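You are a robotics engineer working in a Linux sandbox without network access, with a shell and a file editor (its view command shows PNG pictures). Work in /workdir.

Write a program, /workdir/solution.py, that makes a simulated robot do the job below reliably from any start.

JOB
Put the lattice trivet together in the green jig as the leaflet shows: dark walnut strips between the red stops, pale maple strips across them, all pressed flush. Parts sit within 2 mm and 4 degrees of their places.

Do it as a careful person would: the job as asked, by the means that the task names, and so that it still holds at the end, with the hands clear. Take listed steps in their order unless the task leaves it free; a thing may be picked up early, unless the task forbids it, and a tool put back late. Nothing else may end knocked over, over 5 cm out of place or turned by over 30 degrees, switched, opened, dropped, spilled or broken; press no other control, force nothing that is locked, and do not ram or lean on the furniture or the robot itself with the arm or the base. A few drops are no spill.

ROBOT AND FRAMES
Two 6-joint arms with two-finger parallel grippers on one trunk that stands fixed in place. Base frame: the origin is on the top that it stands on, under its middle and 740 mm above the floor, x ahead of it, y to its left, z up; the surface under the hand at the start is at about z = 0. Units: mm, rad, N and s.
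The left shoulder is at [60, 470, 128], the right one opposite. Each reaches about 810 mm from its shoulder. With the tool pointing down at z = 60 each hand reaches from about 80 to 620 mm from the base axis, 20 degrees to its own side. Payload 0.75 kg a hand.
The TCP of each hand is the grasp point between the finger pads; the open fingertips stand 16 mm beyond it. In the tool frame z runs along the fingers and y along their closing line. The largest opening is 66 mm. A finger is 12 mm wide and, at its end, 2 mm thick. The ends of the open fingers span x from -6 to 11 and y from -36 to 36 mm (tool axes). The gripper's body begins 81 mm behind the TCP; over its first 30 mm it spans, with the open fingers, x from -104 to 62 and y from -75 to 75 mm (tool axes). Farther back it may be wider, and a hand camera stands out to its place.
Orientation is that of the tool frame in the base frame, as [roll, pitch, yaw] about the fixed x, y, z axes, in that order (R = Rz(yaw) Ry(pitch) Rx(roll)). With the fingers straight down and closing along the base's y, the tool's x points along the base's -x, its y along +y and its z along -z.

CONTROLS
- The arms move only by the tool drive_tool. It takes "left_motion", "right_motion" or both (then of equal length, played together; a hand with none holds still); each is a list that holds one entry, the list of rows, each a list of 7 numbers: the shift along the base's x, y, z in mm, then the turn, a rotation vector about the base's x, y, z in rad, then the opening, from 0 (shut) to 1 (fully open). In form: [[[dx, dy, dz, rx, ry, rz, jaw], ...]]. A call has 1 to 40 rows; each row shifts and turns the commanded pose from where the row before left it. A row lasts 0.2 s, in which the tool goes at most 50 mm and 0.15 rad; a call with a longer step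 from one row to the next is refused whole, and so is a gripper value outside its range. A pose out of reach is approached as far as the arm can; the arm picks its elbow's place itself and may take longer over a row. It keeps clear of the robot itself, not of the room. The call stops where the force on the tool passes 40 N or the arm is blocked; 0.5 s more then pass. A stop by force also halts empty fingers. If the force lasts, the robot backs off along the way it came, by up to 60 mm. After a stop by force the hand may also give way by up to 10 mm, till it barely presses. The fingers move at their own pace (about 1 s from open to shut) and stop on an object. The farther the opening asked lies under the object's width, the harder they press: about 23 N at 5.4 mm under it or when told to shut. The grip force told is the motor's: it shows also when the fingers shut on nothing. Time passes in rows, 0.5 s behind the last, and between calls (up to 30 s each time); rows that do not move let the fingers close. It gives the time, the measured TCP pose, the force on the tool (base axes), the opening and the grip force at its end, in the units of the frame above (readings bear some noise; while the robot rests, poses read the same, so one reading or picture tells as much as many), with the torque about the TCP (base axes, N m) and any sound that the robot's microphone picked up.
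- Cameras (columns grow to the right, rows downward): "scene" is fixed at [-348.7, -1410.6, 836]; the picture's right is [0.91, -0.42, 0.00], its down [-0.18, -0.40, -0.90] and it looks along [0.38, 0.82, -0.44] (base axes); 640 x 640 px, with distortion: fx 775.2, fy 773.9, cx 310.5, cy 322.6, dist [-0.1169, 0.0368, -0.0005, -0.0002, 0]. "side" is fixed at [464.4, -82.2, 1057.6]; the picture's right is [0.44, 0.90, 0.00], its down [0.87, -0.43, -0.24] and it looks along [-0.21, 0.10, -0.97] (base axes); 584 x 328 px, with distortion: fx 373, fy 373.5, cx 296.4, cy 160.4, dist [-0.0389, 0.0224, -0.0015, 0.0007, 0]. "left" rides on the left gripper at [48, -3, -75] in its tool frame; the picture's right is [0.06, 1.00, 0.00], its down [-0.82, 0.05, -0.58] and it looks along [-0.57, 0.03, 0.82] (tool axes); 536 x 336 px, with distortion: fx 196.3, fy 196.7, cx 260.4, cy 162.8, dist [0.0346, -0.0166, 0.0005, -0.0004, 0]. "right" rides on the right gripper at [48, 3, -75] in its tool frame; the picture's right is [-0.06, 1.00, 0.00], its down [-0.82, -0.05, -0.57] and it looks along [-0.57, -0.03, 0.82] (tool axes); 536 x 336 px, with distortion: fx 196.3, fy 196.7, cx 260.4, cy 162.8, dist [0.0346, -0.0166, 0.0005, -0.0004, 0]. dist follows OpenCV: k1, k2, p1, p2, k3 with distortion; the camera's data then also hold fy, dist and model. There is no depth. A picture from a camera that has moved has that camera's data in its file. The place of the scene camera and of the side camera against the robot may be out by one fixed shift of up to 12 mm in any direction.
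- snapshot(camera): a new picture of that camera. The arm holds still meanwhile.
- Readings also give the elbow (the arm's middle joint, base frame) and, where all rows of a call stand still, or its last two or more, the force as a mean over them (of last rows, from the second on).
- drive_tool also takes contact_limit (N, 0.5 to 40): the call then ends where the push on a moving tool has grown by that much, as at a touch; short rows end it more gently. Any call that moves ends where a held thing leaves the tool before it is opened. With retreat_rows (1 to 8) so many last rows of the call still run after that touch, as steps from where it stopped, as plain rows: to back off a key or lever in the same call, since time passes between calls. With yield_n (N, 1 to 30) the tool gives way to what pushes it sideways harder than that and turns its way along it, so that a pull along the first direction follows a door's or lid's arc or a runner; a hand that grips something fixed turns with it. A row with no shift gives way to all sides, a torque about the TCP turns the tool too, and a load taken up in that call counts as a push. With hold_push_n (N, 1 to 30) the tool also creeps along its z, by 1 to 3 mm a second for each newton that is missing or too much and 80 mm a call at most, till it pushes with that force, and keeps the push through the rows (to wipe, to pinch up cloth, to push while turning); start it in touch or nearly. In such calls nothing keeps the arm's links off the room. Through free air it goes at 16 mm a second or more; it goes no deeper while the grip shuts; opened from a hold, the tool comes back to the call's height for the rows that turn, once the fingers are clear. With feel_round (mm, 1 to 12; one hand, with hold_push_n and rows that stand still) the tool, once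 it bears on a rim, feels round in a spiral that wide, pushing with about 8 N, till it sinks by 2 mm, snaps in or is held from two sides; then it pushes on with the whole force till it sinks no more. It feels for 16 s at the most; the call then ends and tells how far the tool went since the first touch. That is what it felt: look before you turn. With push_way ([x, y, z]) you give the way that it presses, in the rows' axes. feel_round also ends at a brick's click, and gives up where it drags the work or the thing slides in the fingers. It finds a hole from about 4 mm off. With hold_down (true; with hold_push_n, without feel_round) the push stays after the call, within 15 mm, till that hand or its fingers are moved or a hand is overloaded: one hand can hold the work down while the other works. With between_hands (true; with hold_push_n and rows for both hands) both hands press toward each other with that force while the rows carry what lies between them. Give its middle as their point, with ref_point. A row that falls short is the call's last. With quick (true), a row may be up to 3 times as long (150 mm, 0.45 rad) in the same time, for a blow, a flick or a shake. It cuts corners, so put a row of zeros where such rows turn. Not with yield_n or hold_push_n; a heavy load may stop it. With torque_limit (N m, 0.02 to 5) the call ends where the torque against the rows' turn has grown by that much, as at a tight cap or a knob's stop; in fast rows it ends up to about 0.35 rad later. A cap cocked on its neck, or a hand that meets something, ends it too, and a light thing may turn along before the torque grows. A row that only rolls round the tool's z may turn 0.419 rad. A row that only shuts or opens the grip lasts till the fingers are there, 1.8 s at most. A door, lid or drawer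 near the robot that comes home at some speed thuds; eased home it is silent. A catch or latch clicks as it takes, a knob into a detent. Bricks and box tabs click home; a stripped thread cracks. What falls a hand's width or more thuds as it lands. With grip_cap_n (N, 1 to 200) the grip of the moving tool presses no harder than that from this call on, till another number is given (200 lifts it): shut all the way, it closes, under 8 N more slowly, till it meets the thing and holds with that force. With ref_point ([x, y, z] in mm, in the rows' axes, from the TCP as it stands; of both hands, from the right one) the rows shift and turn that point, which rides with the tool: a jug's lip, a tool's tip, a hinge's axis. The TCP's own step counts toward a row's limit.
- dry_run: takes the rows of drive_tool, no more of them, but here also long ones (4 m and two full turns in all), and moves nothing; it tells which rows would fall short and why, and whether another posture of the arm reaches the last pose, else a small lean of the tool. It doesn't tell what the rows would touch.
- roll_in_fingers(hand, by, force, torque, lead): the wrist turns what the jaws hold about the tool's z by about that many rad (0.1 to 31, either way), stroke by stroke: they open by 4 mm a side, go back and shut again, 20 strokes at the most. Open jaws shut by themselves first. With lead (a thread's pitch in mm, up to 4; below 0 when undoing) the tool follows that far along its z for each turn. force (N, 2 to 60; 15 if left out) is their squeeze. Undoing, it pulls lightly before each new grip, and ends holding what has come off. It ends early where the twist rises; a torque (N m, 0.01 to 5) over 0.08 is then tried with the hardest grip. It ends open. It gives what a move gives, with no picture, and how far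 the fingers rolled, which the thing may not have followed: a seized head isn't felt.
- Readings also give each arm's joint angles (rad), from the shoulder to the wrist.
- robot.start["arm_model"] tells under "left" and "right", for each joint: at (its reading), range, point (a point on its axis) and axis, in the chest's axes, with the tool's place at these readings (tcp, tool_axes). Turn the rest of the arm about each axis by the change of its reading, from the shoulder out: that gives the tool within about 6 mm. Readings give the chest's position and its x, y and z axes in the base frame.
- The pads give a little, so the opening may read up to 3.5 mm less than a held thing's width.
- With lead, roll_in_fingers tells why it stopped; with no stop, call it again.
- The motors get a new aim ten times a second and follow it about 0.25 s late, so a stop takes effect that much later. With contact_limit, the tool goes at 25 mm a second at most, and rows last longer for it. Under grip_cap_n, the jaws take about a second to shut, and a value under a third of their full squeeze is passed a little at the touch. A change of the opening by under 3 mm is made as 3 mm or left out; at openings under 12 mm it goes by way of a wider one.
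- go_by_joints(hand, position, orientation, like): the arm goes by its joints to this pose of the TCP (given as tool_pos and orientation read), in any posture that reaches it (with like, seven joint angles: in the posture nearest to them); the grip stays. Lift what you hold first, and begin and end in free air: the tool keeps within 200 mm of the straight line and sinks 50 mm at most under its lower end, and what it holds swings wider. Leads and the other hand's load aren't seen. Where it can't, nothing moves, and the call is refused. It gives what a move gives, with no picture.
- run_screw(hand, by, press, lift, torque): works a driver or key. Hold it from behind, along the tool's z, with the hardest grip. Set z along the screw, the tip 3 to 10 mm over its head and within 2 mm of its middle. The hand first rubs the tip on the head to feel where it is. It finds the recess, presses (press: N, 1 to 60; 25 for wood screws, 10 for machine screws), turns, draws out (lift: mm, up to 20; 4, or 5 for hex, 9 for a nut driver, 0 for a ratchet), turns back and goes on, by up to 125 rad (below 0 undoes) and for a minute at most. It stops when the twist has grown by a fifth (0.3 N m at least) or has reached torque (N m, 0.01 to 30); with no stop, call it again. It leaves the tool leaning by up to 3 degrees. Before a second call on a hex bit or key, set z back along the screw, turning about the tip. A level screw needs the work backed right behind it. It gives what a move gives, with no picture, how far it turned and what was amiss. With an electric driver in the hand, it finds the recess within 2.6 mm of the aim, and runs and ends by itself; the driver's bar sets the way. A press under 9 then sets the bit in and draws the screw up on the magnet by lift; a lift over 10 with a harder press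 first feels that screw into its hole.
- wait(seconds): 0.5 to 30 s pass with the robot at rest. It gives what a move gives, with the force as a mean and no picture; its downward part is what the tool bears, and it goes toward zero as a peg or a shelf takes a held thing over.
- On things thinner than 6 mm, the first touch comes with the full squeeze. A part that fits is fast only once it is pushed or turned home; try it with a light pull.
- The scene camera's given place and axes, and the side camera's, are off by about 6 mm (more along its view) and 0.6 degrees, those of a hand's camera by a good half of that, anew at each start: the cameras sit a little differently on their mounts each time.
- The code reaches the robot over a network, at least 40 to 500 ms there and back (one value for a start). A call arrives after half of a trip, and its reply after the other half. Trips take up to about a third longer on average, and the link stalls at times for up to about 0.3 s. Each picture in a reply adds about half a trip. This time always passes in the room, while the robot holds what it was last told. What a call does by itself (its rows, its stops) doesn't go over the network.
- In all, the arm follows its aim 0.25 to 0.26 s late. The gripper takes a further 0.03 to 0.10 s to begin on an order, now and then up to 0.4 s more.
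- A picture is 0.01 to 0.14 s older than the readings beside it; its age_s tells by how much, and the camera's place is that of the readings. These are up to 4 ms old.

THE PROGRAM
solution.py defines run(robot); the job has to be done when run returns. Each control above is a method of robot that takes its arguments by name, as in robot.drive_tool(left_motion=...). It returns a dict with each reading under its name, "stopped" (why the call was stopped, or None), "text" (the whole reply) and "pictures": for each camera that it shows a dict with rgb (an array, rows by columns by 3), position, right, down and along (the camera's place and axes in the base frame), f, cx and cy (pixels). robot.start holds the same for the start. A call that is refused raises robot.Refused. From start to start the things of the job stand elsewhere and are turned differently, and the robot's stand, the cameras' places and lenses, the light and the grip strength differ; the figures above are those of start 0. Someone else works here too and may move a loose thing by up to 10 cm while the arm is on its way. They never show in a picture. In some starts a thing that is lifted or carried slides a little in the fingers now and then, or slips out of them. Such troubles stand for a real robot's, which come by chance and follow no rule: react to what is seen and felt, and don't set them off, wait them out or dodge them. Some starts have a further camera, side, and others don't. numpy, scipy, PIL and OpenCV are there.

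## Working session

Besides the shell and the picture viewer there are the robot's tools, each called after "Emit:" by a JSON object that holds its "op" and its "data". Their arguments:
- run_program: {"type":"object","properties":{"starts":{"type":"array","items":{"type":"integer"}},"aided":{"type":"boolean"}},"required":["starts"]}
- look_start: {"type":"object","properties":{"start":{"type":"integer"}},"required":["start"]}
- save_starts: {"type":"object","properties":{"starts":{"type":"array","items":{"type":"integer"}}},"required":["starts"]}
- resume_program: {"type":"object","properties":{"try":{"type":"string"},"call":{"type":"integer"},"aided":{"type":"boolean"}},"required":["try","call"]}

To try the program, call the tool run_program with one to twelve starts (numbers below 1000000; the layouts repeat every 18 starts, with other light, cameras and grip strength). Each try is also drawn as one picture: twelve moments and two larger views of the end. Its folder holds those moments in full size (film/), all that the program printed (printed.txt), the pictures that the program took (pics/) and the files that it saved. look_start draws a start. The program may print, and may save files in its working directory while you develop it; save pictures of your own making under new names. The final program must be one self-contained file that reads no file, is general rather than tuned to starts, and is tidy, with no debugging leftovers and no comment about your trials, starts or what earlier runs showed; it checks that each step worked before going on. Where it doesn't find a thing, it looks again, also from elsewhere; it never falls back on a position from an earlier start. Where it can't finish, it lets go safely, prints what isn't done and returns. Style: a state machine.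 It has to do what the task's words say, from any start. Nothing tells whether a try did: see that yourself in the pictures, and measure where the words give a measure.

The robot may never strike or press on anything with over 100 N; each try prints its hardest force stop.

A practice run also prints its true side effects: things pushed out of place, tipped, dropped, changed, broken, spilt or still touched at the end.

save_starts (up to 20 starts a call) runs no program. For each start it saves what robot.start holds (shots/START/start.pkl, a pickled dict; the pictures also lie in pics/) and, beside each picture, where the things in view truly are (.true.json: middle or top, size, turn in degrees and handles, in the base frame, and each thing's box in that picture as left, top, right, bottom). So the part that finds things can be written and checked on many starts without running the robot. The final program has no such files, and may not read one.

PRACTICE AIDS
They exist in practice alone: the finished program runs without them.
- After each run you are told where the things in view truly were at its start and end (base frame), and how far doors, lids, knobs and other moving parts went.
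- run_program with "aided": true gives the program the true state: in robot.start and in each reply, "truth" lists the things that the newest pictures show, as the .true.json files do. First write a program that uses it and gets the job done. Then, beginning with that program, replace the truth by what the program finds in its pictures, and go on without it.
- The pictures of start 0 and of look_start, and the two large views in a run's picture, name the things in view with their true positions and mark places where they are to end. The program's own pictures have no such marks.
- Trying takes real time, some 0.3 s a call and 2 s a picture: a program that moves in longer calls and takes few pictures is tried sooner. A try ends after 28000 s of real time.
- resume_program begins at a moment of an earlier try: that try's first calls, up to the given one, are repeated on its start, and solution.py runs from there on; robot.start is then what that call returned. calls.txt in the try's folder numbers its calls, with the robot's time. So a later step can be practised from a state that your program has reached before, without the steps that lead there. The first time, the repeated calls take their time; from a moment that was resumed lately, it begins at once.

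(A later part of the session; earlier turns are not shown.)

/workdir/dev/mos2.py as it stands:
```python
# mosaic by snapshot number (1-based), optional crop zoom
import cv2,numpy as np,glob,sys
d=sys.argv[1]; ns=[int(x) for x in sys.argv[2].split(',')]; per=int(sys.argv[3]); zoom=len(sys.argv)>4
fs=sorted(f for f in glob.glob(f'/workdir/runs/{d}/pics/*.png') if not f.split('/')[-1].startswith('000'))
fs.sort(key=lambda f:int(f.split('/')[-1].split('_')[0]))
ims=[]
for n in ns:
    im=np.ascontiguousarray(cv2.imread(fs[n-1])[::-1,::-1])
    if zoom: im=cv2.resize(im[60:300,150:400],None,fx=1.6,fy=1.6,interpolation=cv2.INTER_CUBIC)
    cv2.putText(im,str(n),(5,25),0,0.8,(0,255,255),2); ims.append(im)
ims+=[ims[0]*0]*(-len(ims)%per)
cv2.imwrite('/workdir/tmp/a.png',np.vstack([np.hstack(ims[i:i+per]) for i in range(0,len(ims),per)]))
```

```bash
cd /workdir; python dev/mos2.py 053_start620 52,53,54,55,56,57,58,59,60,81,82,83 3; sed -n 1440,1700p solution.py
```

```text
    def rest_pose(self, arm):
        return fingers_at(level(*(arm.shoulder[:2] + (220, -20 * arm.side)), 170, 0))

    def use(self, arm):
        """Makes room for an arm: the other one goes to its rest."""
        other = self.active
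        if other not in (None, arm) and not self.travel(other, self.rest_pose(other)):
            other.go(raised(other.pose, 80))
            other.jump(self.rest_pose(other))
        self.active = arm

    def travel(self, arm, goal):
        """Takes an empty hand to a pose above everything on the bench; tells whether there was a way."""
        self.use(arm)
        start = arm.pose
        stages = [arm.within_reach(raised(pose, 85 - pose[2, 3])) for pose in (start, goal) if pose[2, 3] < 80]
        if start[2, 3] < 60:
            stages.insert(0, raised(start, 65 - start[2, 3]))
        route = arm.route([*stages, goal], 42)
        if not arm.can_follow(route):
            return False
        arm.follow(arm.path(route))
        return True

    def visit(self, tools, opening, exact=False):
        """Takes a hand to one pose after another, the handiest first; yields the arm and the pose.

        Unless exact, a pose may be shifted into an arm's reach.
        """
        options = []
        for (index, tool), arm in itertools.product(enumerate(tools), self.arms):
            pose = tool if exact else arm.within_reach(tool)
            cost = effort(arm, pose, self.bench.jig) + np.linalg.norm(gap(pose, tool)) / 15
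            if cost < 12:
                options.append((cost, index, arm, pose))
        while options:
            options.sort(key=lambda option: option[0] + 4 * (option[2] is not self.active)
                         + 2 * np.linalg.norm(gap(option[3], option[2].pose)[3:]))
            _, index, arm, pose = options.pop(0)
            arm.opening = opening
            if self.travel(arm, pose):
                options = [option for option in options if option[1] != index]
                yield arm, pose

    def looks(self, tools):
        """Yields the picture and the camera's pose from one pose of the tool after another."""
        for arm, _ in self.visit(tools, FULL_OPENING):
            yield self.bench.look(arm)

    # -------- handling a strip

    def is_holding(self):
        """Whether the fingers stand as they do on the strip, be it held askew."""
        return (HEIGHT if self.move.roll % 2 else WIDTH) - 3.6 < self.move.arm.width < np.hypot(WIDTH, HEIGHT) + 1.5

    def choose(self, moves):
        """Takes up the cheapest move that the robot can make; tells whether there was one."""
        def cost(move):
            return move.cost + (move.arm is not self.active)

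        roomy = itertools.islice((move for move in sorted(moves, key=cost) if has_room(self.bench, move)), 40)
        moves = [each for move in roomy for each in routed(self.bench, move) if each.cost < np.inf]
        for move in sorted(moves, key=cost):
            self.use(move.arm)
            tools = [bed @ move.hold for bed in (move.way[0], move.start, *move.way, move.goal)]
            tools += tipping_stages(move.goal, move.hold) if move.tips else []
            if move.arm.can_follow(move.arm.route(tools, 60, inverse(move.hold))):
                self.move = move
                return True
        return False

    def put_aside(self, reason):
        """Plans to put the held strip down on the bench, to be gripped anew."""
        arm = self.move.arm
        strip = self.held.at(arm.pose @ self.held.pose)
        holding = Move(0, arm, strip, strip.bed(), inverse(self.held.pose), self.move.roll)
        self.doubt_lattice()
        if not self.choose(moves_aside(self.bench, strip, [holding], self.bench.open_slots())):
            self.move = replace(self.move, slot=None, way=[aloft(self.move.goal)])
        return self.setback(reason, State.CARRY)

    def watch(self, *doubts):
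        """Looks at the held strip and the jig; returns the strip where it is now, or None.

        Each doubt is a shift and a turn by which it may have moved in the fingers.
        """
        arm, bench = self.move.arm, self.bench
        picture, camera = bench.look(arm, self.held)
        pose = arm.pose @ self.held.pose
        for shift, turn in doubts:
            expected = self.held.at(pose, spread(pose, shift, turn, apply(arm.pose, TIP)))
            strip = track(picture, camera, expected, bench.fixed() + bench.loose)
            if strip.support > 0.65:
                self.held = strip.at(inverse(arm.pose) @ strip.pose)
                return strip
        return None

    def is_ready_to_seat(self):
        """Looks how the strip lies in the fingers; tells whether it can go into its slot like that."""
        move, bench = self.move, self.bench
        if move.arm.width > WIDTH + 1.5 or not self.watch(((3, 0.6, 1.5), (0.7, 2.5, 0.6)), ((8, 1, 5), (2, 7, 1.5))):
            return False
        tool = raised(move.goal, 3) @ inverse(self.held.pose)
        turned = np.linalg.norm(gap(self.held.pose, inverse(move.hold))[3:])
        return (turned < 12 * DEG and move.arm.stretch(tool) < REACH
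                and not bench.clashes(tool, GRIP_OPENING, None) and not meets_backdrop(bench.jig, tool))

    def bring(self, pose, speed=8.0, free=True):
        """Takes the held strip to a pose."""
        self.move.arm.go(pose @ inverse(self.held.pose), speed=speed, free=free)

    def felt_miss(self, goal):
        """Where the held strip's ends lie from those of a goal pose, by the arm's readings."""
        return self.held.at(self.move.arm.pose @ self.held.pose).miss(goal)

    def line_up(self, pose):
        """Approaches a pose of the held strip again and again, till it is met closely."""
        for _ in range(6):
            self.move.arm.approach(pose @ inverse(self.held.pose))
            if (abs(self.felt_miss(pose)) < (0.9, 0.7, 2)).all():
                break

    def land(self, aim, walnut):
        """Lowers the held strip and pushes it down; harder once a maple strip's notches have taken."""
        arm = self.move.arm
        for height in (0,) if walnut else (14, 5):
            self.bring(raised(aim, height), speed=6, free=False)
            if self.felt_miss(aim)[0, 2] > height + 4:
                break
        arm.push(4, 8, 8)
        if not walnut and self.felt_miss(aim)[0, 2] < 6:
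            for force in (12, 18):
                arm.push(force / 2, force, force)

    def slide_home(self, tool, way):
        """Moves the open fingers sideways from a pose and back, so that one pushes the strip against its blocks."""
        arm, play = self.move.arm, (GRIP_OPENING - WIDTH) / 2
        # At the height of the strip's middle the fingertips are well above the blocks.
        now, tool = (raised(pose, PLATE_TOP + HEIGHT / 2 - apply(pose, TIP)[2]) for pose in (arm.pose, tool))
        arm.go(now, speed=4, free=False)
        for beyond in (5, 9, 13):
            arm.go(frame((play + beyond) * way) @ tool, speed=4, free=False)
            if gap(arm.pose, tool)[:3] @ way > play or arm.load > 20:
                break
        arm.go(tool, speed=4, free=False)

    def let_go(self, inward=np.zeros(3)):
        """Opens the fingers and lifts them.  Given a way, they first slide the strip that way into its place."""
        arm, held = self.move.arm, self.held
        arm.push(0, 0)
        arm.set_opening(GRIP_OPENING)
        self.held = None
        if inward.any():
            self.slide_home(self.move.goal @ inverse(held.pose), inward)
        arm.go(raised(arm.pose, 30), speed=12)

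    def come_free(self):
        """Lifts the active hand from wherever it has stopped.  Unless it holds a strip, it opens first."""
        arm = self.active
        with suppress(Stopped):
            if not self.held:
                arm.set_opening(GRIP_OPENING)
        arm.lift_off(max(20, 95 - arm.pose[2, 3]))

    def press_at(self, point, force):
        """Presses down on a point of the lattice; returns the height at which the fingertips came to rest."""
        bench = self.bench
        poses = [fingers_at(level(*point, heading(bench.jig) + quarter * QUARTER), lean)
                 for quarter in range(4) for lean in LEAN_COSTS]
        poses = [raised(pose, 35) for pose in poses if not meets_backdrop(bench.jig, pose)]
        for arm, above in self.visit(poses, 0, exact=True):
            bench.look(arm)
            for _ in range(3):
                arm.approach(raised(above, -27))
                if np.linalg.norm(gap(arm.pose, above)[:2]) < 2:
                    break
            arm.go(raised(above, -36), speed=5, free=False)
            for share in (0.6, 1):
                arm.push(share * force / 2, share * force, share * force)
            height = apply(arm.pose, TIP)[2]
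            arm.push(0, 0)
            arm.go(raised(arm.pose, 25), speed=10)
            return height
        return 0

    def reopen(self, slot, strip):
        """Counts a slot as empty again, and its strip as loose or, if it is not given, as lost."""
        self.unchecked = [other for other in self.unchecked if other != slot]
        self.bench.filled.remove(slot)
        if strip:
            self.bench.loose.append(strip.at(strip.pose))
        else:
            self.lost.append(slot.strip(self.bench.jig))
        return self.setback(f"The {slot} is not in its place.", State.PLAN)

    # -------- states

    def calibrate(self):
        """Finds each camera's mount and the jig, and from views of the jig the joints' offsets."""
        bench = self.bench
        for arm in self.arms if not self.setbacks else ():
            bench.sight_jig(arm, Picture(self.robot.start["pictures"][arm.hand]))
            arm.jump(self.rest_pose(arm))
        for arm, y in itertools.product(self.arms, (0, 120, -120)):
            if bench.jig is None and self.travel(arm, arm.within_reach(view_pose((300, y), 0, 220, -15 * DEG))):
                bench.sight_jig(arm, arm.picture())
        if bench.jig is None:
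            return self.setback("The jig is not to be seen.", State.CALIBRATE)
        for arm in self.arms:
            middle, seen = bench.jig[:3, 3] + (-20, 20 * arm.side, 0), 0
            for yaw, height, lean in ((45, 150, -10), (90, 90, 0), (0, 70, 0), (50, 70, 10)):
                pose = view_pose(middle, -arm.side * yaw * DEG, height + 10 * len(self.setbacks), lean * DEG)
                seen += self.travel(arm, arm.within_reach(pose)) and bench.sight_jig(arm, arm.picture())
            if seen < 2:
                return self.setback(f"The {arm.hand} camera does not see the jig.", State.CALIBRATE)
        return State.SURVEY

    def survey(self):
        """Looks round till every strip is accounted for, beginning where one was lost."""
        bench, shift = self.bench, (0, 25, -25)[len(self.setbacks) % 3]     # after a setback, from other places
        rounds = [views_of(strip, 130 + shift, -10 * DEG) for strip in self.lost]
        for views in (FIRST_VIEWS, FURTHER_VIEWS):
            rounds.append([view_pose(apply(bench.jig, (x, y * side + shift, 0)), side * yaw * DEG, 230, -15 * DEG)
                           for x, y, yaw in views for side in (-1, 1)])
        for picture, camera in itertools.chain.from_iterable(map(self.looks, rounds)):
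            bench.spot(picture, camera, fallen=bool(self.setbacks))
            if not any(map(bench.lacks, KIT)):
                break
        self.lost = []
        return State.PLAN

    def plan(self):
        """Chooses what comes next: a search, a strip that has strayed onto the jig, a check, or the next strip."""
        if self.lost:
            return State.CHECK if self.unchecked else State.SURVEY
        bench, slots = self.bench, self.bench.open_slots()
        strips = [strip for strip in bench.loose if bench.is_on_jig(strip) or strip.is_raised()]
        strips = [strip for strip in strips if strip.pose[2, 3] > max(other.pose[2, 3] for other in strips) - 7]
        for strip, slot in itertools.product(strips, slots):
            miss = abs(strip.miss(slot.strip(bench.jig).pose))
            lies_over = strip.kind == slot.kind and strip.is_upright() and (miss < (2.5, 2, 9)).all()
            if lies_over and self.pressed.count(slot) < 2:
                bench.loose.remove(strip)
                self.slot, self.presses = slot, press_points(strip)
                return State.PRESS
        if not strips and self.unchecked:
            return State.CHECK
        if not strips and not slots:
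            return State.FINISH
        strips = strips or [strip for strip in bench.loose if strip.kind == slots[0].kind]
        moves = [move for strip in strips for move in moves_into(bench, strip, slots)]
        if min((move.cost for move in moves), default=np.inf) > 7 or self.failed_grips:
            moves += [move for strip in strips for move in moves_aside(bench, strip, grips(bench, strip, True), slots)]
        for move, tool in itertools.product(moves, self.failed_grips):
            move.cost += 6 * (np.linalg.norm(gap(move.start @ move.hold, tool) * (1, 1, 1, 30, 30, 30)) < 15)
        if self.choose(moves):
            return State.GRIP
        bench.loose = []
        return self.setback("No strip for the next slot is in sight and in reach.", State.SURVEY)

    def grip(self):
```

View /workdir/tmp/a.png

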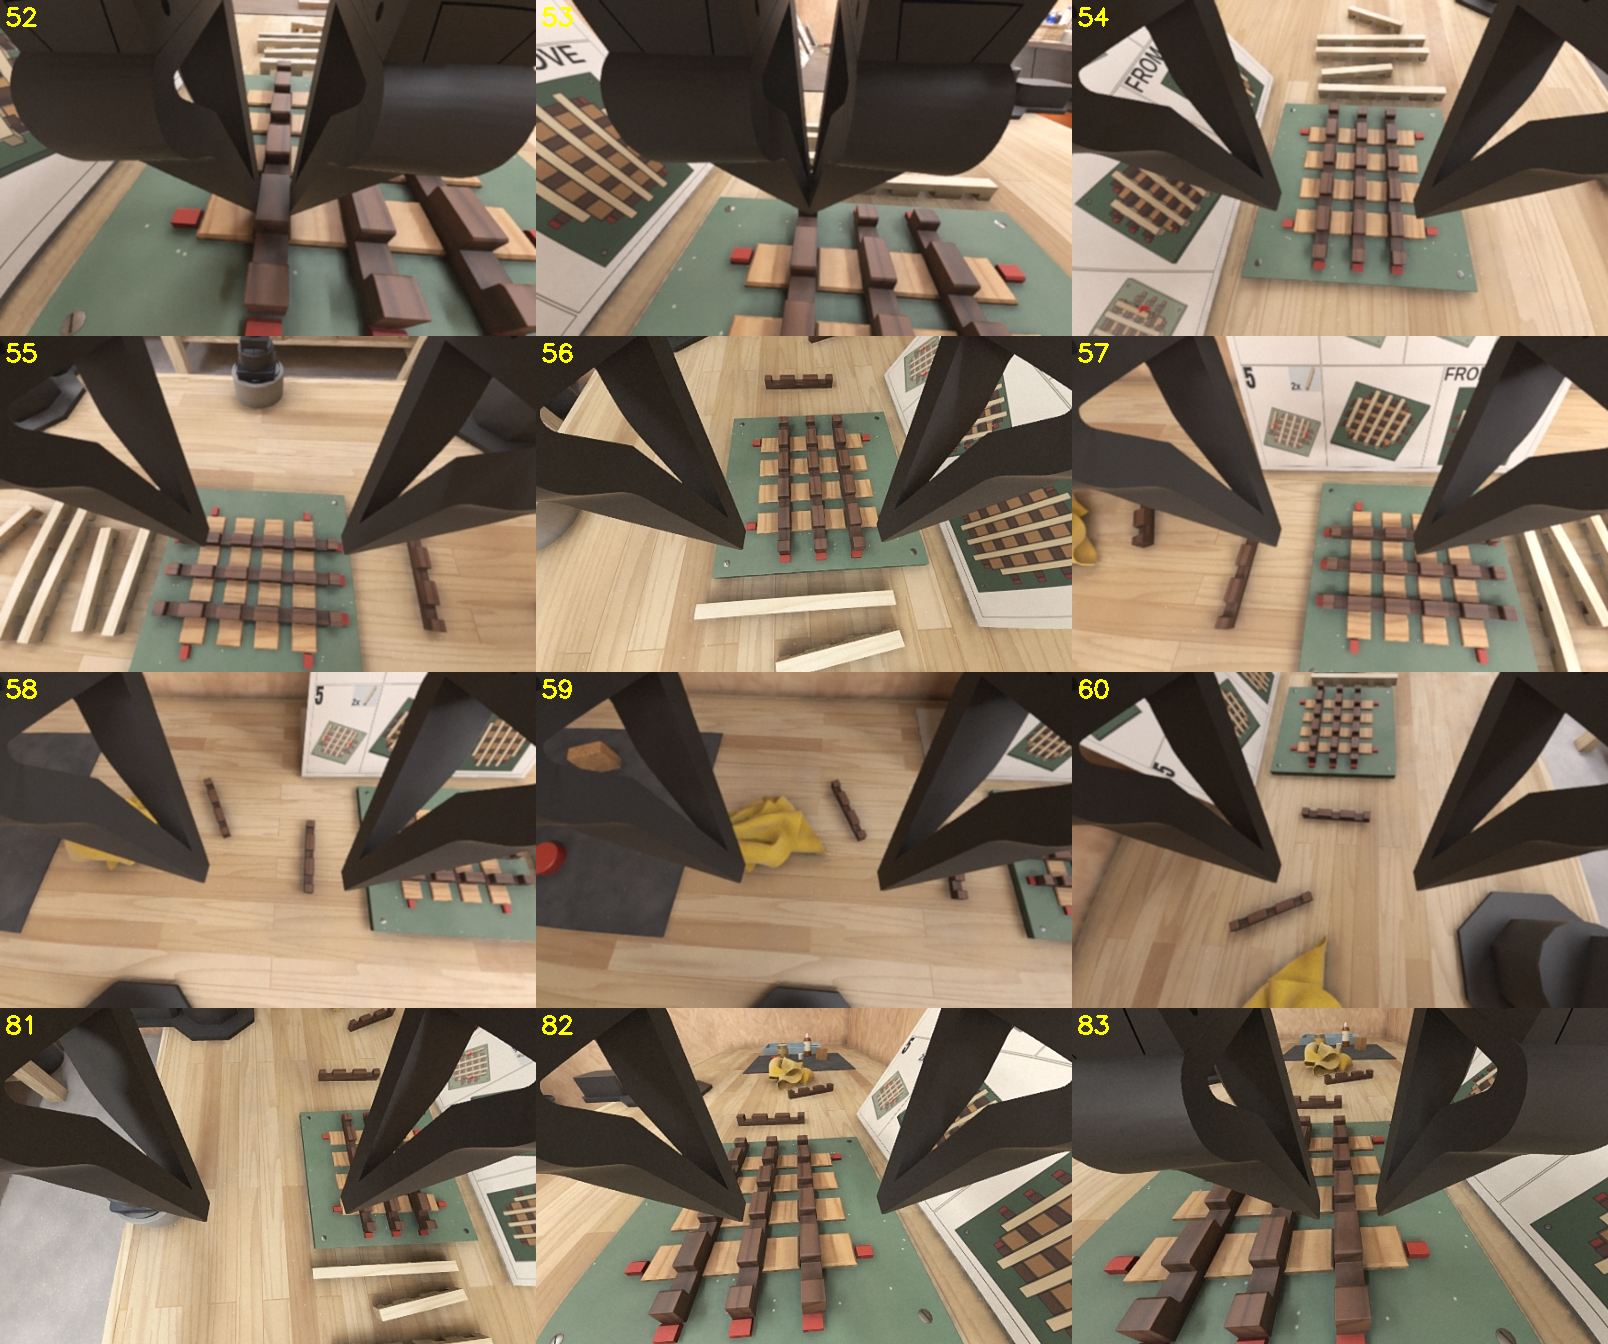

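```bash
cd /workdir; cat dev/p4.py
```

```text
# ---------------------------------------------------------------- the bench

WOOD_NAMES = {WALNUT: "walnut", MAPLE: "maple"}


@dataclass(frozen=True)
class Slot:
    """The place of one strip in the jig."""
    wood: int
    row: int

    @property
    def length(self):
        return LONG if abs(self.row) < 2 else SHORT

    @property
    def kind(self):
        return self.wood, self.length

    def strip(self, jig):
        offset = self.row * PITCH
        x, y, yaw = (offset, 0, np.pi / 2) if self.wood == WALNUT else (0, offset, 0)
        return Strip(self.wood, self.length, jig @ level(x, y, HEIGHT / 2, yaw), tracked=True)

    def __str__(self):
        return f"{'long' if self.length == LONG else 'short'} {WOOD_NAMES[self.wood]} strip in row {self.row:+d}"


# The leaflet's steps, in its order.
STEPS = [[Slot(wood, row) for row in rows] for wood in (WALNUT, MAPLE) for rows in ((0, -1, 1), (-2, 2))]
KIT = {step[0].kind: len(step) for step in STEPS}

# Points on one finger in the tool frame, y counted from its pad outward, and on the gripper's rail.
FINGER_POINTS = np.array([[-2, 0, 16.5], [8, 0, 16.5], [-2, 2, 16.5], [8, 2, 16.5], [-5, 1, 7], [-5, 5, 7], [10, 5, 7],
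                          [3, 10, -2], [3, 15, -13], [3, 24, -36]])
RAIL_POINTS = np.array(box_corners(range(-30, 31, 15), (-75, 75), (-81,)))


class Bench:
    """What is known of the jig and the strips, and the looks that tell it."""

    def __init__(self, arms):
        self.arms = arms
        self.jig = None
        self.sightings = []
        self.loose = []
        self.filled = []
        self.barred = []        # places where putting a strip down has failed

    def calibrate(self, arm, tool):
        """Adds a sighting of the tool in the jig's frame; refits all joint offsets and the jig's place."""
        for other, _, earlier in self.sightings:
            if other is arm and np.linalg.norm(gap(tool, earlier) * (1, 1, 1, 200, 200, 200)) < 60:
                return
        self.sightings.append((arm, arm.angles, tool))
        prior = np.diag(np.r_[np.tile([1, 1.5, 1.5, 3, 3, 3], 2) * DEG, 1e3, 1e3, 10] ** -2.0)
        weight = np.array([1.2, 1.2, 1.2, 0.25 * DEG, 0.25 * DEG, 0.25 * DEG]) ** -2
        for _ in range(4):
            information = prior.copy()
            pull = -prior @ np.concatenate([a.offsets for a in self.arms] + [np.zeros(3)])
            for seen_by, angles, seen in self.sightings:
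                pose, slopes = seen_by.forward(angles + seen_by.offsets)
                x, y, _ = pose[:3, 3] - self.jig[:3, 3]
                rows = np.zeros((6, 15))
                first = 6 * self.arms.index(seen_by)
                rows[:, first:first + 6] = slopes
                rows[[0, 1, 0, 1, 5], [12, 13, 14, 14, 14]] = -1, -1, y, -x, -1
                information += rows.T @ (rows * weight[:, None])
                pull += rows.T @ (weight * gap(self.jig @ seen, pose))
            change = np.linalg.solve(information, pull)
            for i, each in enumerate(self.arms):
                each.offsets = each.offsets + change[6 * i:6 * i + 6]
            self.jig = moved(self.jig, np.r_[change[12:14], 0, 0, 0, change[14]])

    def sight_jig(self, arm, picture):
        """Searches a whole picture for the jig and calibrates by it; tells whether it was there."""
        if arm.mount is None:
            arm.mount = find_mount(picture, arm.read_mount, arm.width)
            if arm.mount is None:
                return False
            picture.hide_fingers(arm.mount, arm.width)
        seen = find_jig(picture, arm.pose @ arm.mount)
        if seen is not None:
            seen = seen if seen[0, 0] > 0 else seen @ HALF_TURN
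            if self.jig is None:
                self.jig = level(*seen[:2, 3], PLATE_TOP, heading(seen))
            self.calibrate(arm, inverse(seen) @ arm.pose)
        return seen is not None

    def fixed(self):
        return [Body(JIG, self.jig)] + [slot.strip(self.jig) for slot in self.filled]

    def look(self, arm, held=None):
        """Takes a picture and, where it shows enough of the jig, corrects the arm's pose by it.

        A held strip is given at its pose in the tool frame.  Returns the picture and the camera's pose.
        """
        picture = arm.picture()
        arm.error = np.zeros(6)
        bodies, tool = self.fixed(), arm.pose
        blockers = self.loose + ([held.at(tool @ held.pose)] if held else [])
        camera = fit(picture, tool @ arm.mount, spread(tool, 2.5, 0.7), bodies, (7, 5, 3, 2.5), blockers)
        if bodies[0].support > 0.7 and bodies[0].shown > 45:
            arm.error = gap(camera @ inverse(arm.mount), tool)
        DEBUG.look(self, arm, picture, camera, bodies, blockers)  #DBG
        return picture, arm.pose @ arm.mount

    def measure(self, picture, camera, slot):
        """The strip in a slot as a picture shows it, or None if it isn't to be seen there."""
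        wanted = slot.strip(self.jig)
        others = [body for body in self.fixed() if not np.allclose(body.pose, wanted.pose) or body.shape is JIG]
        for shift, turn in (((0.3, 0.8, 2), (1, 1.5, 0.5)), ((4, 3, 3), (3, 2, 2))):
            strip = track(picture, camera, wanted.at(wanted.pose, spread(wanted.pose, shift, turn)), others)
            strip.likeness = likeness(picture, camera, strip, others)
            DEBUG.show(picture, camera, [strip], f"slot{slot.wood}{slot.row:+d}")  #DBG
            if strip.support > 0.72 and strip.shown > 25 and strip.likeness > 0.3:
                return strip
        return None

    def find_again(self, arm, strip, doubt, fallen):
        """Fits a strip to a new picture, near where it was seen; a fallen one, if need be, on any side."""
        picture, camera = self.look(arm)
        others = self.fixed() + self.loose
        pose = strip.pose if fallen else level(*strip.pose[:2, 3], HEIGHT / 2, heading(strip.pose))
        cov = spread(strip.bed(), (doubt, doubt, 4 if fallen else 2.5), (5, 3, 2) if fallen else (0.5, 0.8, 2))
        fitted = refit(picture, camera, strip.at(pose, cov), others)
        if fallen and not (fitted.is_borne_out() and fitted.support > 0.88):
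            rival = examine(picture, camera, strip, others)
            fitted = rival if rival.merit() > fitted.merit() + 0.15 else fitted
        DEBUG.show(picture, camera, [fitted], "grip")  #DBG
        return fitted

    def open_slots(self):
        """The empty slots of the first step that isn't finished."""
        empty = ([slot for slot in step if slot not in self.filled] for step in STEPS)
        return next((slots for slots in empty if slots), [])

    def lacks(self, kind, sure=True):
        """Whether not every strip of a kind is accounted for; with sure, by a fit that leaves no doubt."""
        loose = [strip for strip in self.loose if strip.is_sure() or not sure]
        return sum(each.kind == kind for each in loose + self.filled) < KIT[kind]

    def is_on_jig(self, strip):
        return abs(apply(inverse(self.jig), strip.line())[:, :2]).max(1).min() < PLATE_HALF

    def is_contradicted(self, picture, camera, strip):
        """Whether a picture shows that a loose strip doesn't lie as it is thought to."""
        others = [body for body in self.fixed() + self.loose if body is not strip]
        _, shown = picture.plan_view(camera, strip.line()[None])
        if shown.mean() < 0.7:
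            return False
        fitted = refit(picture, camera, strip.at(strip.pose, spread(strip.bed(), 5, (2, 1.5, 2))), others)
        plain = shown.all() and np.linalg.norm(gap(strip.pose, camera)[:3]) < 450
        return fitted.shown > 60 and (fitted.support < (0.72 if plain else 0.45) or plain and fitted.likeness < 0.3)

    def is_mistaken(self, strip):
        """Whether a find is a part of the leaflet, or seems to have fallen where no strip is ever carried."""
        (x, y, _), (eye_x, eye_y, _) = apply(inverse(self.jig), [strip.pose[:3, 3], strip.seen_from[:3, 3]])
        on_leaflet = x > PLATE_HALF and abs(np.interp(PLATE_HALF, (eye_x, x), (eye_y, y))) < 230
        return on_leaflet or strip.is_fallen() and np.hypot(x, y) > 530

    def spot(self, picture, camera, fallen):
        """Brings the list of loose strips up to date by a picture; looks for fallen ones too, if asked."""
        strips = [strip for strip in self.loose if not self.is_contradicted(picture, camera, strip)]
        before = list(strips)  #DBG
        self.loose, rivals = list(filter(Strip.is_sure, strips)), [strip for strip in strips if not strip.is_sure()]
        for slot in self.open_slots() if fallen else ():
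            strip = self.measure(picture, camera, slot) if self.lacks(slot.kind) else None
            if strip and not coincides(camera, strip, self.loose):
                strip.seen_from = camera
                (self.loose if strip.is_sure() else rivals).append(strip)
        for wood, kinds in itertools.groupby(filter(self.lacks, KIT), key=lambda kind: kind[0]):
            lengths = [length for _, length in kinds]
            rivals += find_strips(picture, camera, wood, lengths, self.fixed() + self.loose, fallen)
        for strip in sorted(rivals, key=Strip.merit, reverse=True):
            wanted = strip.is_sure() or self.lacks(strip.kind, sure=False)
            known = coincides(strip.seen_from, strip, self.fixed() + self.loose)
            if wanted and not known and not self.is_mistaken(strip):
                self.loose.append(strip)
        DEBUG.show(picture, camera, [s for s in self.loose if s not in before], "spot")  #DBG

    def clashes(self, tool, opening, strip):
        """How many points of the gripper come down on something other than this strip."""
        fingers = [(FINGER_POINTS + (0, width / 2, 0)) * (1, side, 1)
                   for side in (-1, 1) for width in (WIDTH + 2, opening)]
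        fingers, rail = apply(tool, np.concatenate(fingers)), apply(tool, RAIL_POINTS)
        above = tool[:3, 3] + (0, 0, 1e5)
        others = [body for body in self.fixed() + self.loose if body is not strip]
        return (rail[:, 2] < 7).sum() + sum(crosses_boxes(above, points, body, margin, False).sum()
                                            for points, margin in ((fingers, 1), (rail, 7)) for body in others)
```

```bash
cd /workdir; cat dev/dbg.py; sed -n '206,222p' runs/053_start620/calls.txt; sed -n 1700,1782p solution.py
```

```text
_print, _log = print, open("log.txt", "w")
def print(*a, loud=True):
    _print(*a, file=_log, flush=True)
    if loud and not str(a[0]).startswith((" ", "==")): _print(*a)


class DEBUG:
    n = 0
    dump = True
    robot = None
    reply = None
    np.set_printoptions(precision=1, suppress=True, linewidth=220)

    def state(job, state):
        if DEBUG.robot is None:
            DEBUG.robot = job.robot
            for name in ("drive_tool", "snapshot"):
                def wrapped(_f=getattr(job.robot, name), _n=name, **k):
                    r = _f(**k); DEBUG.calls += 1
                    if _n == "snapshot": DEBUG.reply = r; DEBUG.n += 1
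                    else:
                        DEBUG.time, DEBUG.text = r["time"], r["text"]
                        for line in r["text"].split("\n"):
                            if "sound" in line or "heard" in line: print("      SOUND", line)
                    return r
                setattr(job.robot, name, wrapped)
        print(f"== {state.name} t={DEBUG.time} pic={DEBUG.n}")
    time = 0
    calls = 0

    def note(*a):
        print("  ", *[round(float(x), 1) if isinstance(x, (float, np.floating)) else x for x in a])

    def look(bench, arm, picture, camera, bodies, blockers):
        import pickle, copy
        DEBUG.bodies, DEBUG.blockers, DEBUG.arm = bodies, blockers, arm
        print("      look", DEBUG.n, arm.hand, [(b.shown, round(b.support, 2)) for b in bodies if b.shown > 15], "err", arm.error * [1, 1, 1, 57, 57, 57])

    def show(picture, camera, strips, tag, prior=None):
        import pickle, os
        truth = (DEBUG.reply or {}).get("truth") or []
        for s in strips:
            t = min((t for t in truth if WOOD_NAMES[s.wood] in t["name"]), key=lambda t: np.linalg.norm(t["centre"] - s.pose[:3, 3]), default=None)
            print("      ", tag, WOOD_NAMES[s.wood], s.length, s.pose[:3, 3], round(heading(s.pose) / DEG, 1), "sup", round(s.support, 2), s.shown, "roll", round(np.arctan2(s.pose[2, 1], s.pose[2, 2]) / DEG), "like", round(s.likeness, 2), [int(e) for e in s.ends],
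                  "" if t is None else f"truth {t['size'][0]} {t['centre']} {t['yaw']} tilt {t.get('tilt')} {t.get('foot_top_z')}")
        pack = lambda b: (getattr(b, "wood", None), getattr(b, "length", None), b.pose)
        pickle.dump(dict(data=DEBUG.reply["pictures"], free=np.packbits(picture.free), camera=camera, strips=[pack(s) for s in strips], bodies=[pack(b) for b in DEBUG.bodies],
                         blockers=[pack(b) for b in DEBUG.blockers], prior=prior, truth=truth, tool=DEBUG.arm.pose), open(f"d{DEBUG.n:03d}{tag}.pkl", "wb")) if DEBUG.dump else None
        im = cv2.resize(picture.rgb[:, :, ::-1].astype(np.uint8), None, fx=2, fy=2, interpolation=cv2.INTER_CUBIC)
        allb = [*[b for b in DEBUG.bodies if not (tag.startswith('slot') and b.shape is strips[0].shape and np.linalg.norm(b.pose[:3, 3] - strips[0].pose[:3, 3]) < 15)], *strips]
        for b in allb:
            i, px, n, kk, w = visible_edges(picture, camera, b, allb)
            if not len(i): continue
            t, f = picture.find_edges(px, n, kk, 2.5); ok = f & (np.linalg.norm(t - px, axis=1) < 1.3)
            for p, o in zip(px, ok): cv2.circle(im, tuple(np.rint((p + .5) * 2 - .5).astype(int)), 1, ((255, 80, 0) if b not in strips else (0, 255, 0)) if o else (0, 0, 255), -1)
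        im = np.ascontiguousarray(im[::-1, ::-1]); cv2.putText(im, f"{DEBUG.n} {tag}", (10, 30), 0, 1, (0, 255, 255), 2)
        cv2.imwrite(f"v{DEBUG.n:03d}{tag}.jpg", im, [1, 80])


DROPS = 0.0
if DROPS:
    _carry, _rng = Job.carry, None
    def carry(self):
        global _rng
        move, arm = self.move, self.move.arm
        _rng = _rng or np.random.default_rng(int(abs(arm.home_pose[0, 3]) * 1000))
        if move.strip.roll or self.setbacks.count(len(self.bench.filled)) > 2 or _rng.random() > DROPS:
            return _carry(self)
        stages = [aloft(arm.pose @ self.held.pose), *move.way[1:]] + [raised(move.goal, 10 if move.strip.wood == WALNUT else 24)] * bool(move.slot)
        route = arm.route([p @ inverse(self.held.pose) for p in stages], 28, self.held.pose)
        k = int(_rng.integers(3, len(route) + 4)); roll = _rng.choice([0, 0, 0, -40, 40]) * (k < len(route) - 6)
        arm.follow(arm.path(route[:k]))
        if roll: arm.go(rolled(raised(arm.pose @ self.held.pose, 10), roll * DEG) @ inverse(self.held.pose), about=self.held.pose)
        print(f"   TESTDROP {k}/{len(route)} roll {roll}")
        arm.opening = 40
        if roll or k >= len(route): arm.send([arm.command])
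        else: arm.follow(arm.path(route[k:k + 3]), free=False)
        arm.go(raised(arm.pose, 25)); arm.set_opening(0)
        raise Stopped("test drop")
    Job.carry = carry


BESIDE = 0.0
if BESIDE:
    _carry2, _rng2 = Job.carry, np.random.default_rng(5)
    def carry(self):
        move, arm = self.move, self.move.arm
        if not move.slot or self.setbacks.count(len(self.bench.filled)) > 0 or _rng2.random() > BESIDE:
            return _carry2(self)
        d, z = [(126, 10), (133, 5), (128, 10)][int(_rng2.integers(3))]
        rel = inverse(self.bench.jig) @ move.goal
        rel[:3, 3] = (-d, 0, z) if move.strip.wood == WALNUT else (0, -d, z)
        place = self.bench.jig @ rel
        tools = [p @ inverse(self.held.pose) for p in [aloft(arm.pose @ self.held.pose), *move.way[1:], aloft(place), place]]
        if not arm.can_follow(arm.route(tools, 28, self.held.pose)): return _carry2(self)
        arm.go(*tools[:-1], speed=28, about=self.held.pose); self.bench.look(arm, self.held); arm.go(tools[-1], speed=8, free=False)
        print(f"   TESTDROP beside {d}")
        arm.set_opening(50); arm.go(raised(arm.pose, 35)); arm.set_opening(0)
        raise Stopped("test drop")
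    Job.carry = carry


RESUME = None
if RESUME:
    _cal = Job.calibrate
    def calibrate(self):
        if not self.setbacks:
            for arm in self.arms:
                arm.opening = 66; arm.take(self.robot.drive_tool(**arm.motion([np.r_[0, 0, 8, 0, 0, 0]] * 5)))
                self.robot.start["pictures"][arm.hand] = self.robot.snapshot(camera=arm.hand)["pictures"][arm.hand]
        state = _cal(self)
        self.bench.filled, self.setbacks = [Slot(*s) for s in RESUME], [0]
        return state
    Job.calibrate = calibrate
    _init = Job.__init__
    def init(self, robot):
        robot.start.setdefault("pictures", {})
        for hand in ("left", "right"):
            robot.start["pictures"][hand] = robot.snapshot(camera=hand)["pictures"][hand]
        _init(self, robot)
    Job.__init__ = init
    _plan = Job.plan
    def plan(self):
        return State.FINISH if len(self.bench.filled) >= 5 and not self.unchecked else _plan(self)
    Job.plan = plan
206 340.5 s drive_tool
207 340.7 s snapshot
208 343.0 s drive_tool
209 344.3 s drive_tool
210 345.6 s drive_tool
211 346.9 s drive_tool
212 348.1 s drive_tool
213 349.8 s drive_tool
214 350.1 s dry_run
215 352.4 s drive_tool
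216 352.6 s snapshot
217 358.3 s dry_run
218 363.0 s drive_tool
219 363.3 s snapshot
220 376.4 s dry_run
221 385.2 s drive_tool
222 386.1 s drive_tool
    def grip(self):
        """Looks at the strip from above and from close by, and takes it if it still lies as it did."""
        move, bench = self.move, self.bench
        arm, strip = move.arm, move.strip.at(move.strip.facing(move.start[:3, 0]))
        self.failed_grips.append(move.start @ move.hold)
        arm.opening = FULL_OPENING
        if not self.travel(arm, arm.within_reach(drawn_back(move.start @ move.hold, 80, 20))):
            return self.setback("There is no way to the strip.", State.PLAN)
        bench.loose.remove(move.strip)
        self.lost, fallen = [strip], strip.is_fallen()
        insist = len(self.failed_grips) > 3     # a fallen strip that keeps fitting badly is taken as it comes
        for look, doubt in enumerate((5, 2.5, 2, 2)):
            fitted = bench.find_again(arm, strip, doubt, fallen)
            if fallen:
                found = fitted.is_borne_out() or fitted.support > 0.6 and (insist or fitted.likeness > 0.9)
            else:
                found = fitted.is_borne_out() and (look or any(fitted.ends))
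            if not found:
                return self.setback("The strip no longer lies as it did.", State.SURVEY)
            if not (insist or move.strip.is_askew()) and (fitted.is_askew() or (fitted.roll - move.roll) % 4):
                bench.loose.append(fitted)
                self.lost = []
                return self.setback("The strip lies on another side than it seemed to.", State.PLAN)
            strip = fitted if fallen else strip.at(fitted.bed())
            tool = strip.bed() @ move.hold
            off = gap(tool, arm.pose)
            if (abs(off[:3] @ tool[:3, :3]) < (4, 3.5, 35)).all():
                break
            arm.opening = GRIP_OPENING
            arm.go(drawn_back(tool, 24), speed=20)
        if apply(tool, TIP)[2] < PLATE_TOP - 1 and rim_gaps(bench.jig, tool).min() < 2 + 2 * len(self.failed_grips):
            self.move = replace(move, start=strip.bed())
            return State.SHOVE
        for _ in range(2):
            arm.go(tool, speed=8)
            if abs(gap(tool, arm.pose)[2]) < 2:
                break
        arm.set_opening(0)
        if not self.is_holding():
            self.let_go()
            return self.setback("The fingers did not close on the strip as they should.", State.SURVEY)
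        self.held = strip.at(inverse(raised(move.hold, arm.pose[2, 3] - tool[2, 3])))
        self.lost, self.failed_grips = [], []
        if bench.is_on_jig(strip):
            self.doubt_lattice()
        return State.CARRY

    def shove(self):
        """Frees a strip that lies close beside the plate: a finger slides off the rim and pushes it away."""
        arm, tool = self.move.arm, self.move.start @ self.move.hold
        way = 1 if rim_gaps(self.bench.jig, tool).argmax() else -1
        tool = raised(tool, PLATE_TOP - 2.5 - apply(tool, TIP)[2])
        arm.go(tool, tool @ frame((0, 28 * way, 0)), speed=5, free=False)
        arm.go(raised(arm.pose, 30), speed=12)
        self.failed_grips = []
        return self.setback("A strip has been pushed clear of the plate.", State.SURVEY)

    def carry(self):
        """Lifts the strip and takes it, low, to above its goal; looks at it before the last leg to a slot."""
        move, held = self.move, self.held.pose
        arm = move.arm
        arm.go(aloft(arm.pose @ held) @ inverse(held), speed=15, about=held)
        if move.way[1:-1]:
            arm.go(*(bed @ inverse(held) for bed in move.way[1:-1]), speed=28, about=held)
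        if self.is_holding():
            if move.slot and not self.is_ready_to_seat():
                return self.put_aside("The strip has shifted in the fingers.")
            arm.go(move.way[-1] @ inverse(self.held.pose), speed=28, about=self.held.pose)
        if not self.is_holding():
            return self.setback("The strip has left the fingers.", State.RECOVER)
        return State.SEAT if move.slot else State.SET_ASIDE

    def set_aside(self):
        """Puts the strip down on the bench.  A fallen one is set on its edge and pushed over."""
        arm, goal, strip = self.move.arm, self.move.goal, self.held
        arm.go(raised(goal, 14) @ inverse(strip.pose), speed=20, about=strip.pose)
        self.bring(raised(goal, -1), speed=5, free=False)
        arm.push(2, 4)
        if not self.move.tips:
            upright = not self.move.roll and arm.width < WIDTH + 1.5
            (self.bench.loose if upright else self.lost).append(strip.at(goal))
            self.let_go()
            return State.PLAN if upright else self.setback("A fallen strip has been put aside.", State.PLAN)
```

```bash
cd /workdir; dev/build.sh; grep -n "def likeness" -A32 dev/p2.py; grep -n "def is_sure" -B12 -A16 dev/p2.py
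```

```text
2044 ../solution.py
523:def likeness(picture, camera, strip, others):
524-    """From 0 to 1: how well the best of a strip's upper faces shows its wood and its notches."""
525-    upper = [quarter for quarter in range(4) if rolled(strip.pose, -quarter * QUARTER)[2, 2] > 0.5]
526-    return max((face_likeness(picture, camera, strip, quarter, others) for quarter in upper), default=0.0)
527-
528-
529-def face_likeness(picture, camera, strip, quarter, others):
530-    """The likeness of the face that is on top at a roll of so many quarter turns, taken half by half."""
531-    wide, high = (HEIGHT, WIDTH) if quarter % 2 else (WIDTH, HEIGHT)
532-    bed = rolled(strip.pose, -quarter * QUARTER)
533-    in_notch, beside = [-5, -2.5, 0, 2.5, 5], [-16, -13, -11, 11, 13, 16]
534-    notch, y, offset = np.meshgrid(notch_places(strip.length), (-0.27 * wide, 0.27 * wide), in_notch + beside,
535-                                   indexing="ij")
536-    points = apply(bed, np.c_[(notch + offset).ravel(), y.ravel(), np.full(y.size, high / 2)])
537-    pixels = picture.project(camera, points)
538-    seen = picture.is_free(pixels)
539-    for other in others:
540-        seen &= ~crosses_boxes(camera[:3, 3], points, other, 0, False)
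541-    colours = picture.colours(pixels[None]).reshape(*y.shape, 3)[seen.reshape(y.shape).all((1, 2))] + 1
542-    if not len(colours):
543-        return 0.0
544-    notches, wood = np.split(colours, [len(in_notch)], axis=2)
545-    if not picture.is_wood(strip.wood, wood, (1 + bed[2, 2]) / 2):
546-        return 0.0
547-    change = np.log(notches / np.median(wood, axis=2, keepdims=True))
548-    contrast = np.median(np.hypot(change.mean(3), 2 * change.std(3)).max(2), axis=0)
549-    _, across, up = (1 if strip.wood == WALNUT else -1) * strip.pose[:3, 2] @ bed[:3, :3]
550-    expected = up + across * np.array([-1, 1]) > 0.5
551-    return float(1 - abs(contrast / max(contrast.max(), 0.3) - expected).max())
552-
553-
554-def track(picture, camera, strip, others):
555-    """Fits a strip that may have shifted a little: tries many poses by its covariance, refines the best."""
169-        """Where its two ends lie from those of a goal pose: along, across and up."""
170-        ends = np.array([[-self.length / 2, 0, 0], [self.length / 2, 0, 0]])
171-        return apply(inverse(goal) @ self.facing(goal[:3, 0]), ends) - ends
172-
173-    def is_borne_out(self):
174-        """Whether the last fit found the strip's edges, colour and notches where they should be."""
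175-        enough = 0.8 if self.tracked else (0.85 if self.wood == MAPLE else 0.72) - 0.1 * bool(self.roll)
176-        return self.support > enough and self.shown > 40 and self.likeness > (0.55 if self.tracked else 0.3)
177-
178-    def is_clear(self):
179-        return self.is_borne_out() and all(self.ends)
180-
181:    def is_sure(self):
182-        """False for a strip that a search has found by a poor fit."""
183-        return self.seen_from is None or self.support + self.likeness / 2 > 1.3
184-
185-    def merit(self):
186-        """Rates the last fit, to choose among several."""
187-        return self.is_borne_out() + 1.5 * self.support + self.likeness / 2 + 0.2 * sum(self.ends)
188-
189-
190-# ---------------------------------------------------------------- pictures
191-
192-class Picture:
193-    """A hand camera's picture and its lens."""
194-
195-    def __init__(self, data):
196-        self.rgb = cv2.GaussianBlur(data["rgb"].astype(np.float32), (0, 0), 0.6)
197-        self.focal = np.array([data["f"], data.get("fy", data["f"])])
```

Emit:
{"op": "run_program", "data": {"starts": [620], "aided": true}}

```text
start 620: the program ran to its end; ended at 804 s after 517 calls; force stops 0; side effects: none; picture: runs/054_start620/film.png
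truly, at the start (base frame, mm): long walnut strip middle [363.0, 202.0, 9.0], turned -4.0 degrees; long walnut strip middle [279.0, 283.0, 9.0], turned 1.0 degrees; long walnut strip middle [416.0, 335.0, 9.0], turned 1.0 degrees; short walnut strip middle [357.0, 245.0, 9.0], turned -2.0 degrees; short walnut strip middle [442.0, 417.0, 9.0], turned 25.0 degrees; long maple strip middle [341.0, -127.0, 9.0], turned 0.0 degrees; long maple strip middle [357.0, -225.0, 9.0], turned 2.0 degrees; long maple strip middle [359.0, -264.0, 9.0], turned 2.0 degrees; short maple strip middle [382.0, -173.0, 9.0], turned 9.0 degrees; short maple strip middle [350.0, -337.0, 9.0], turned -27.0 degrees; leaflet middle [622.0, 52.0, 133.0], turned -89.0 degrees; buffing cloth middle [390.0, 565.0, 21.0], its own corners [[401.0, 562.0, 1.0], [413.0, 639.0, 1.0], [317.0, 579.0, 1.0], [355.0, 445.0, 10.0]], 19% lying open
truly, at the end (base frame, mm): long walnut strip middle [371.0, 30.0, 21.0], turned -90.0 degrees; long walnut strip middle [413.0, 30.0, 21.0], turned -90.0 degrees; long walnut strip middle [329.0, 30.0, 21.0], turned -90.0 degrees; short walnut strip middle [286.0, 30.0, 21.0], turned -90.0 degrees; short walnut strip middle [455.0, 30.0, 21.0], turned -90.0 degrees; long maple strip middle [371.0, -12.0, 21.0], turned 0.0 degrees; long maple strip middle [371.0, 30.0, 21.0], turned 0.0 degrees; long maple strip middle [371.0, 72.0, 21.0], turned 180.0 degrees; short maple strip middle [370.0, -54.0, 21.0], turned 0.0 degrees; short maple strip middle [370.0, 115.0, 21.0], turned 180.0 degrees; buffing cloth middle [390.0, 565.0, 21.0], its own corners [[401.0, 562.0, 1.0], [413.0, 639.0, 1.0], [317.0, 579.0, 1.0], [355.0, 445.0, 10.0]], 19% lying open;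 tread board middle [246.0, -686.0, 9.0], turned -1.0 degrees; leg board middle [301.0, -855.0, 60.0], turned -92.0 degrees
The strip no longer lies as it did.
The strip no longer lies as it did.
The strip no longer lies as it did.
All ten strips lie flush in their places.
```

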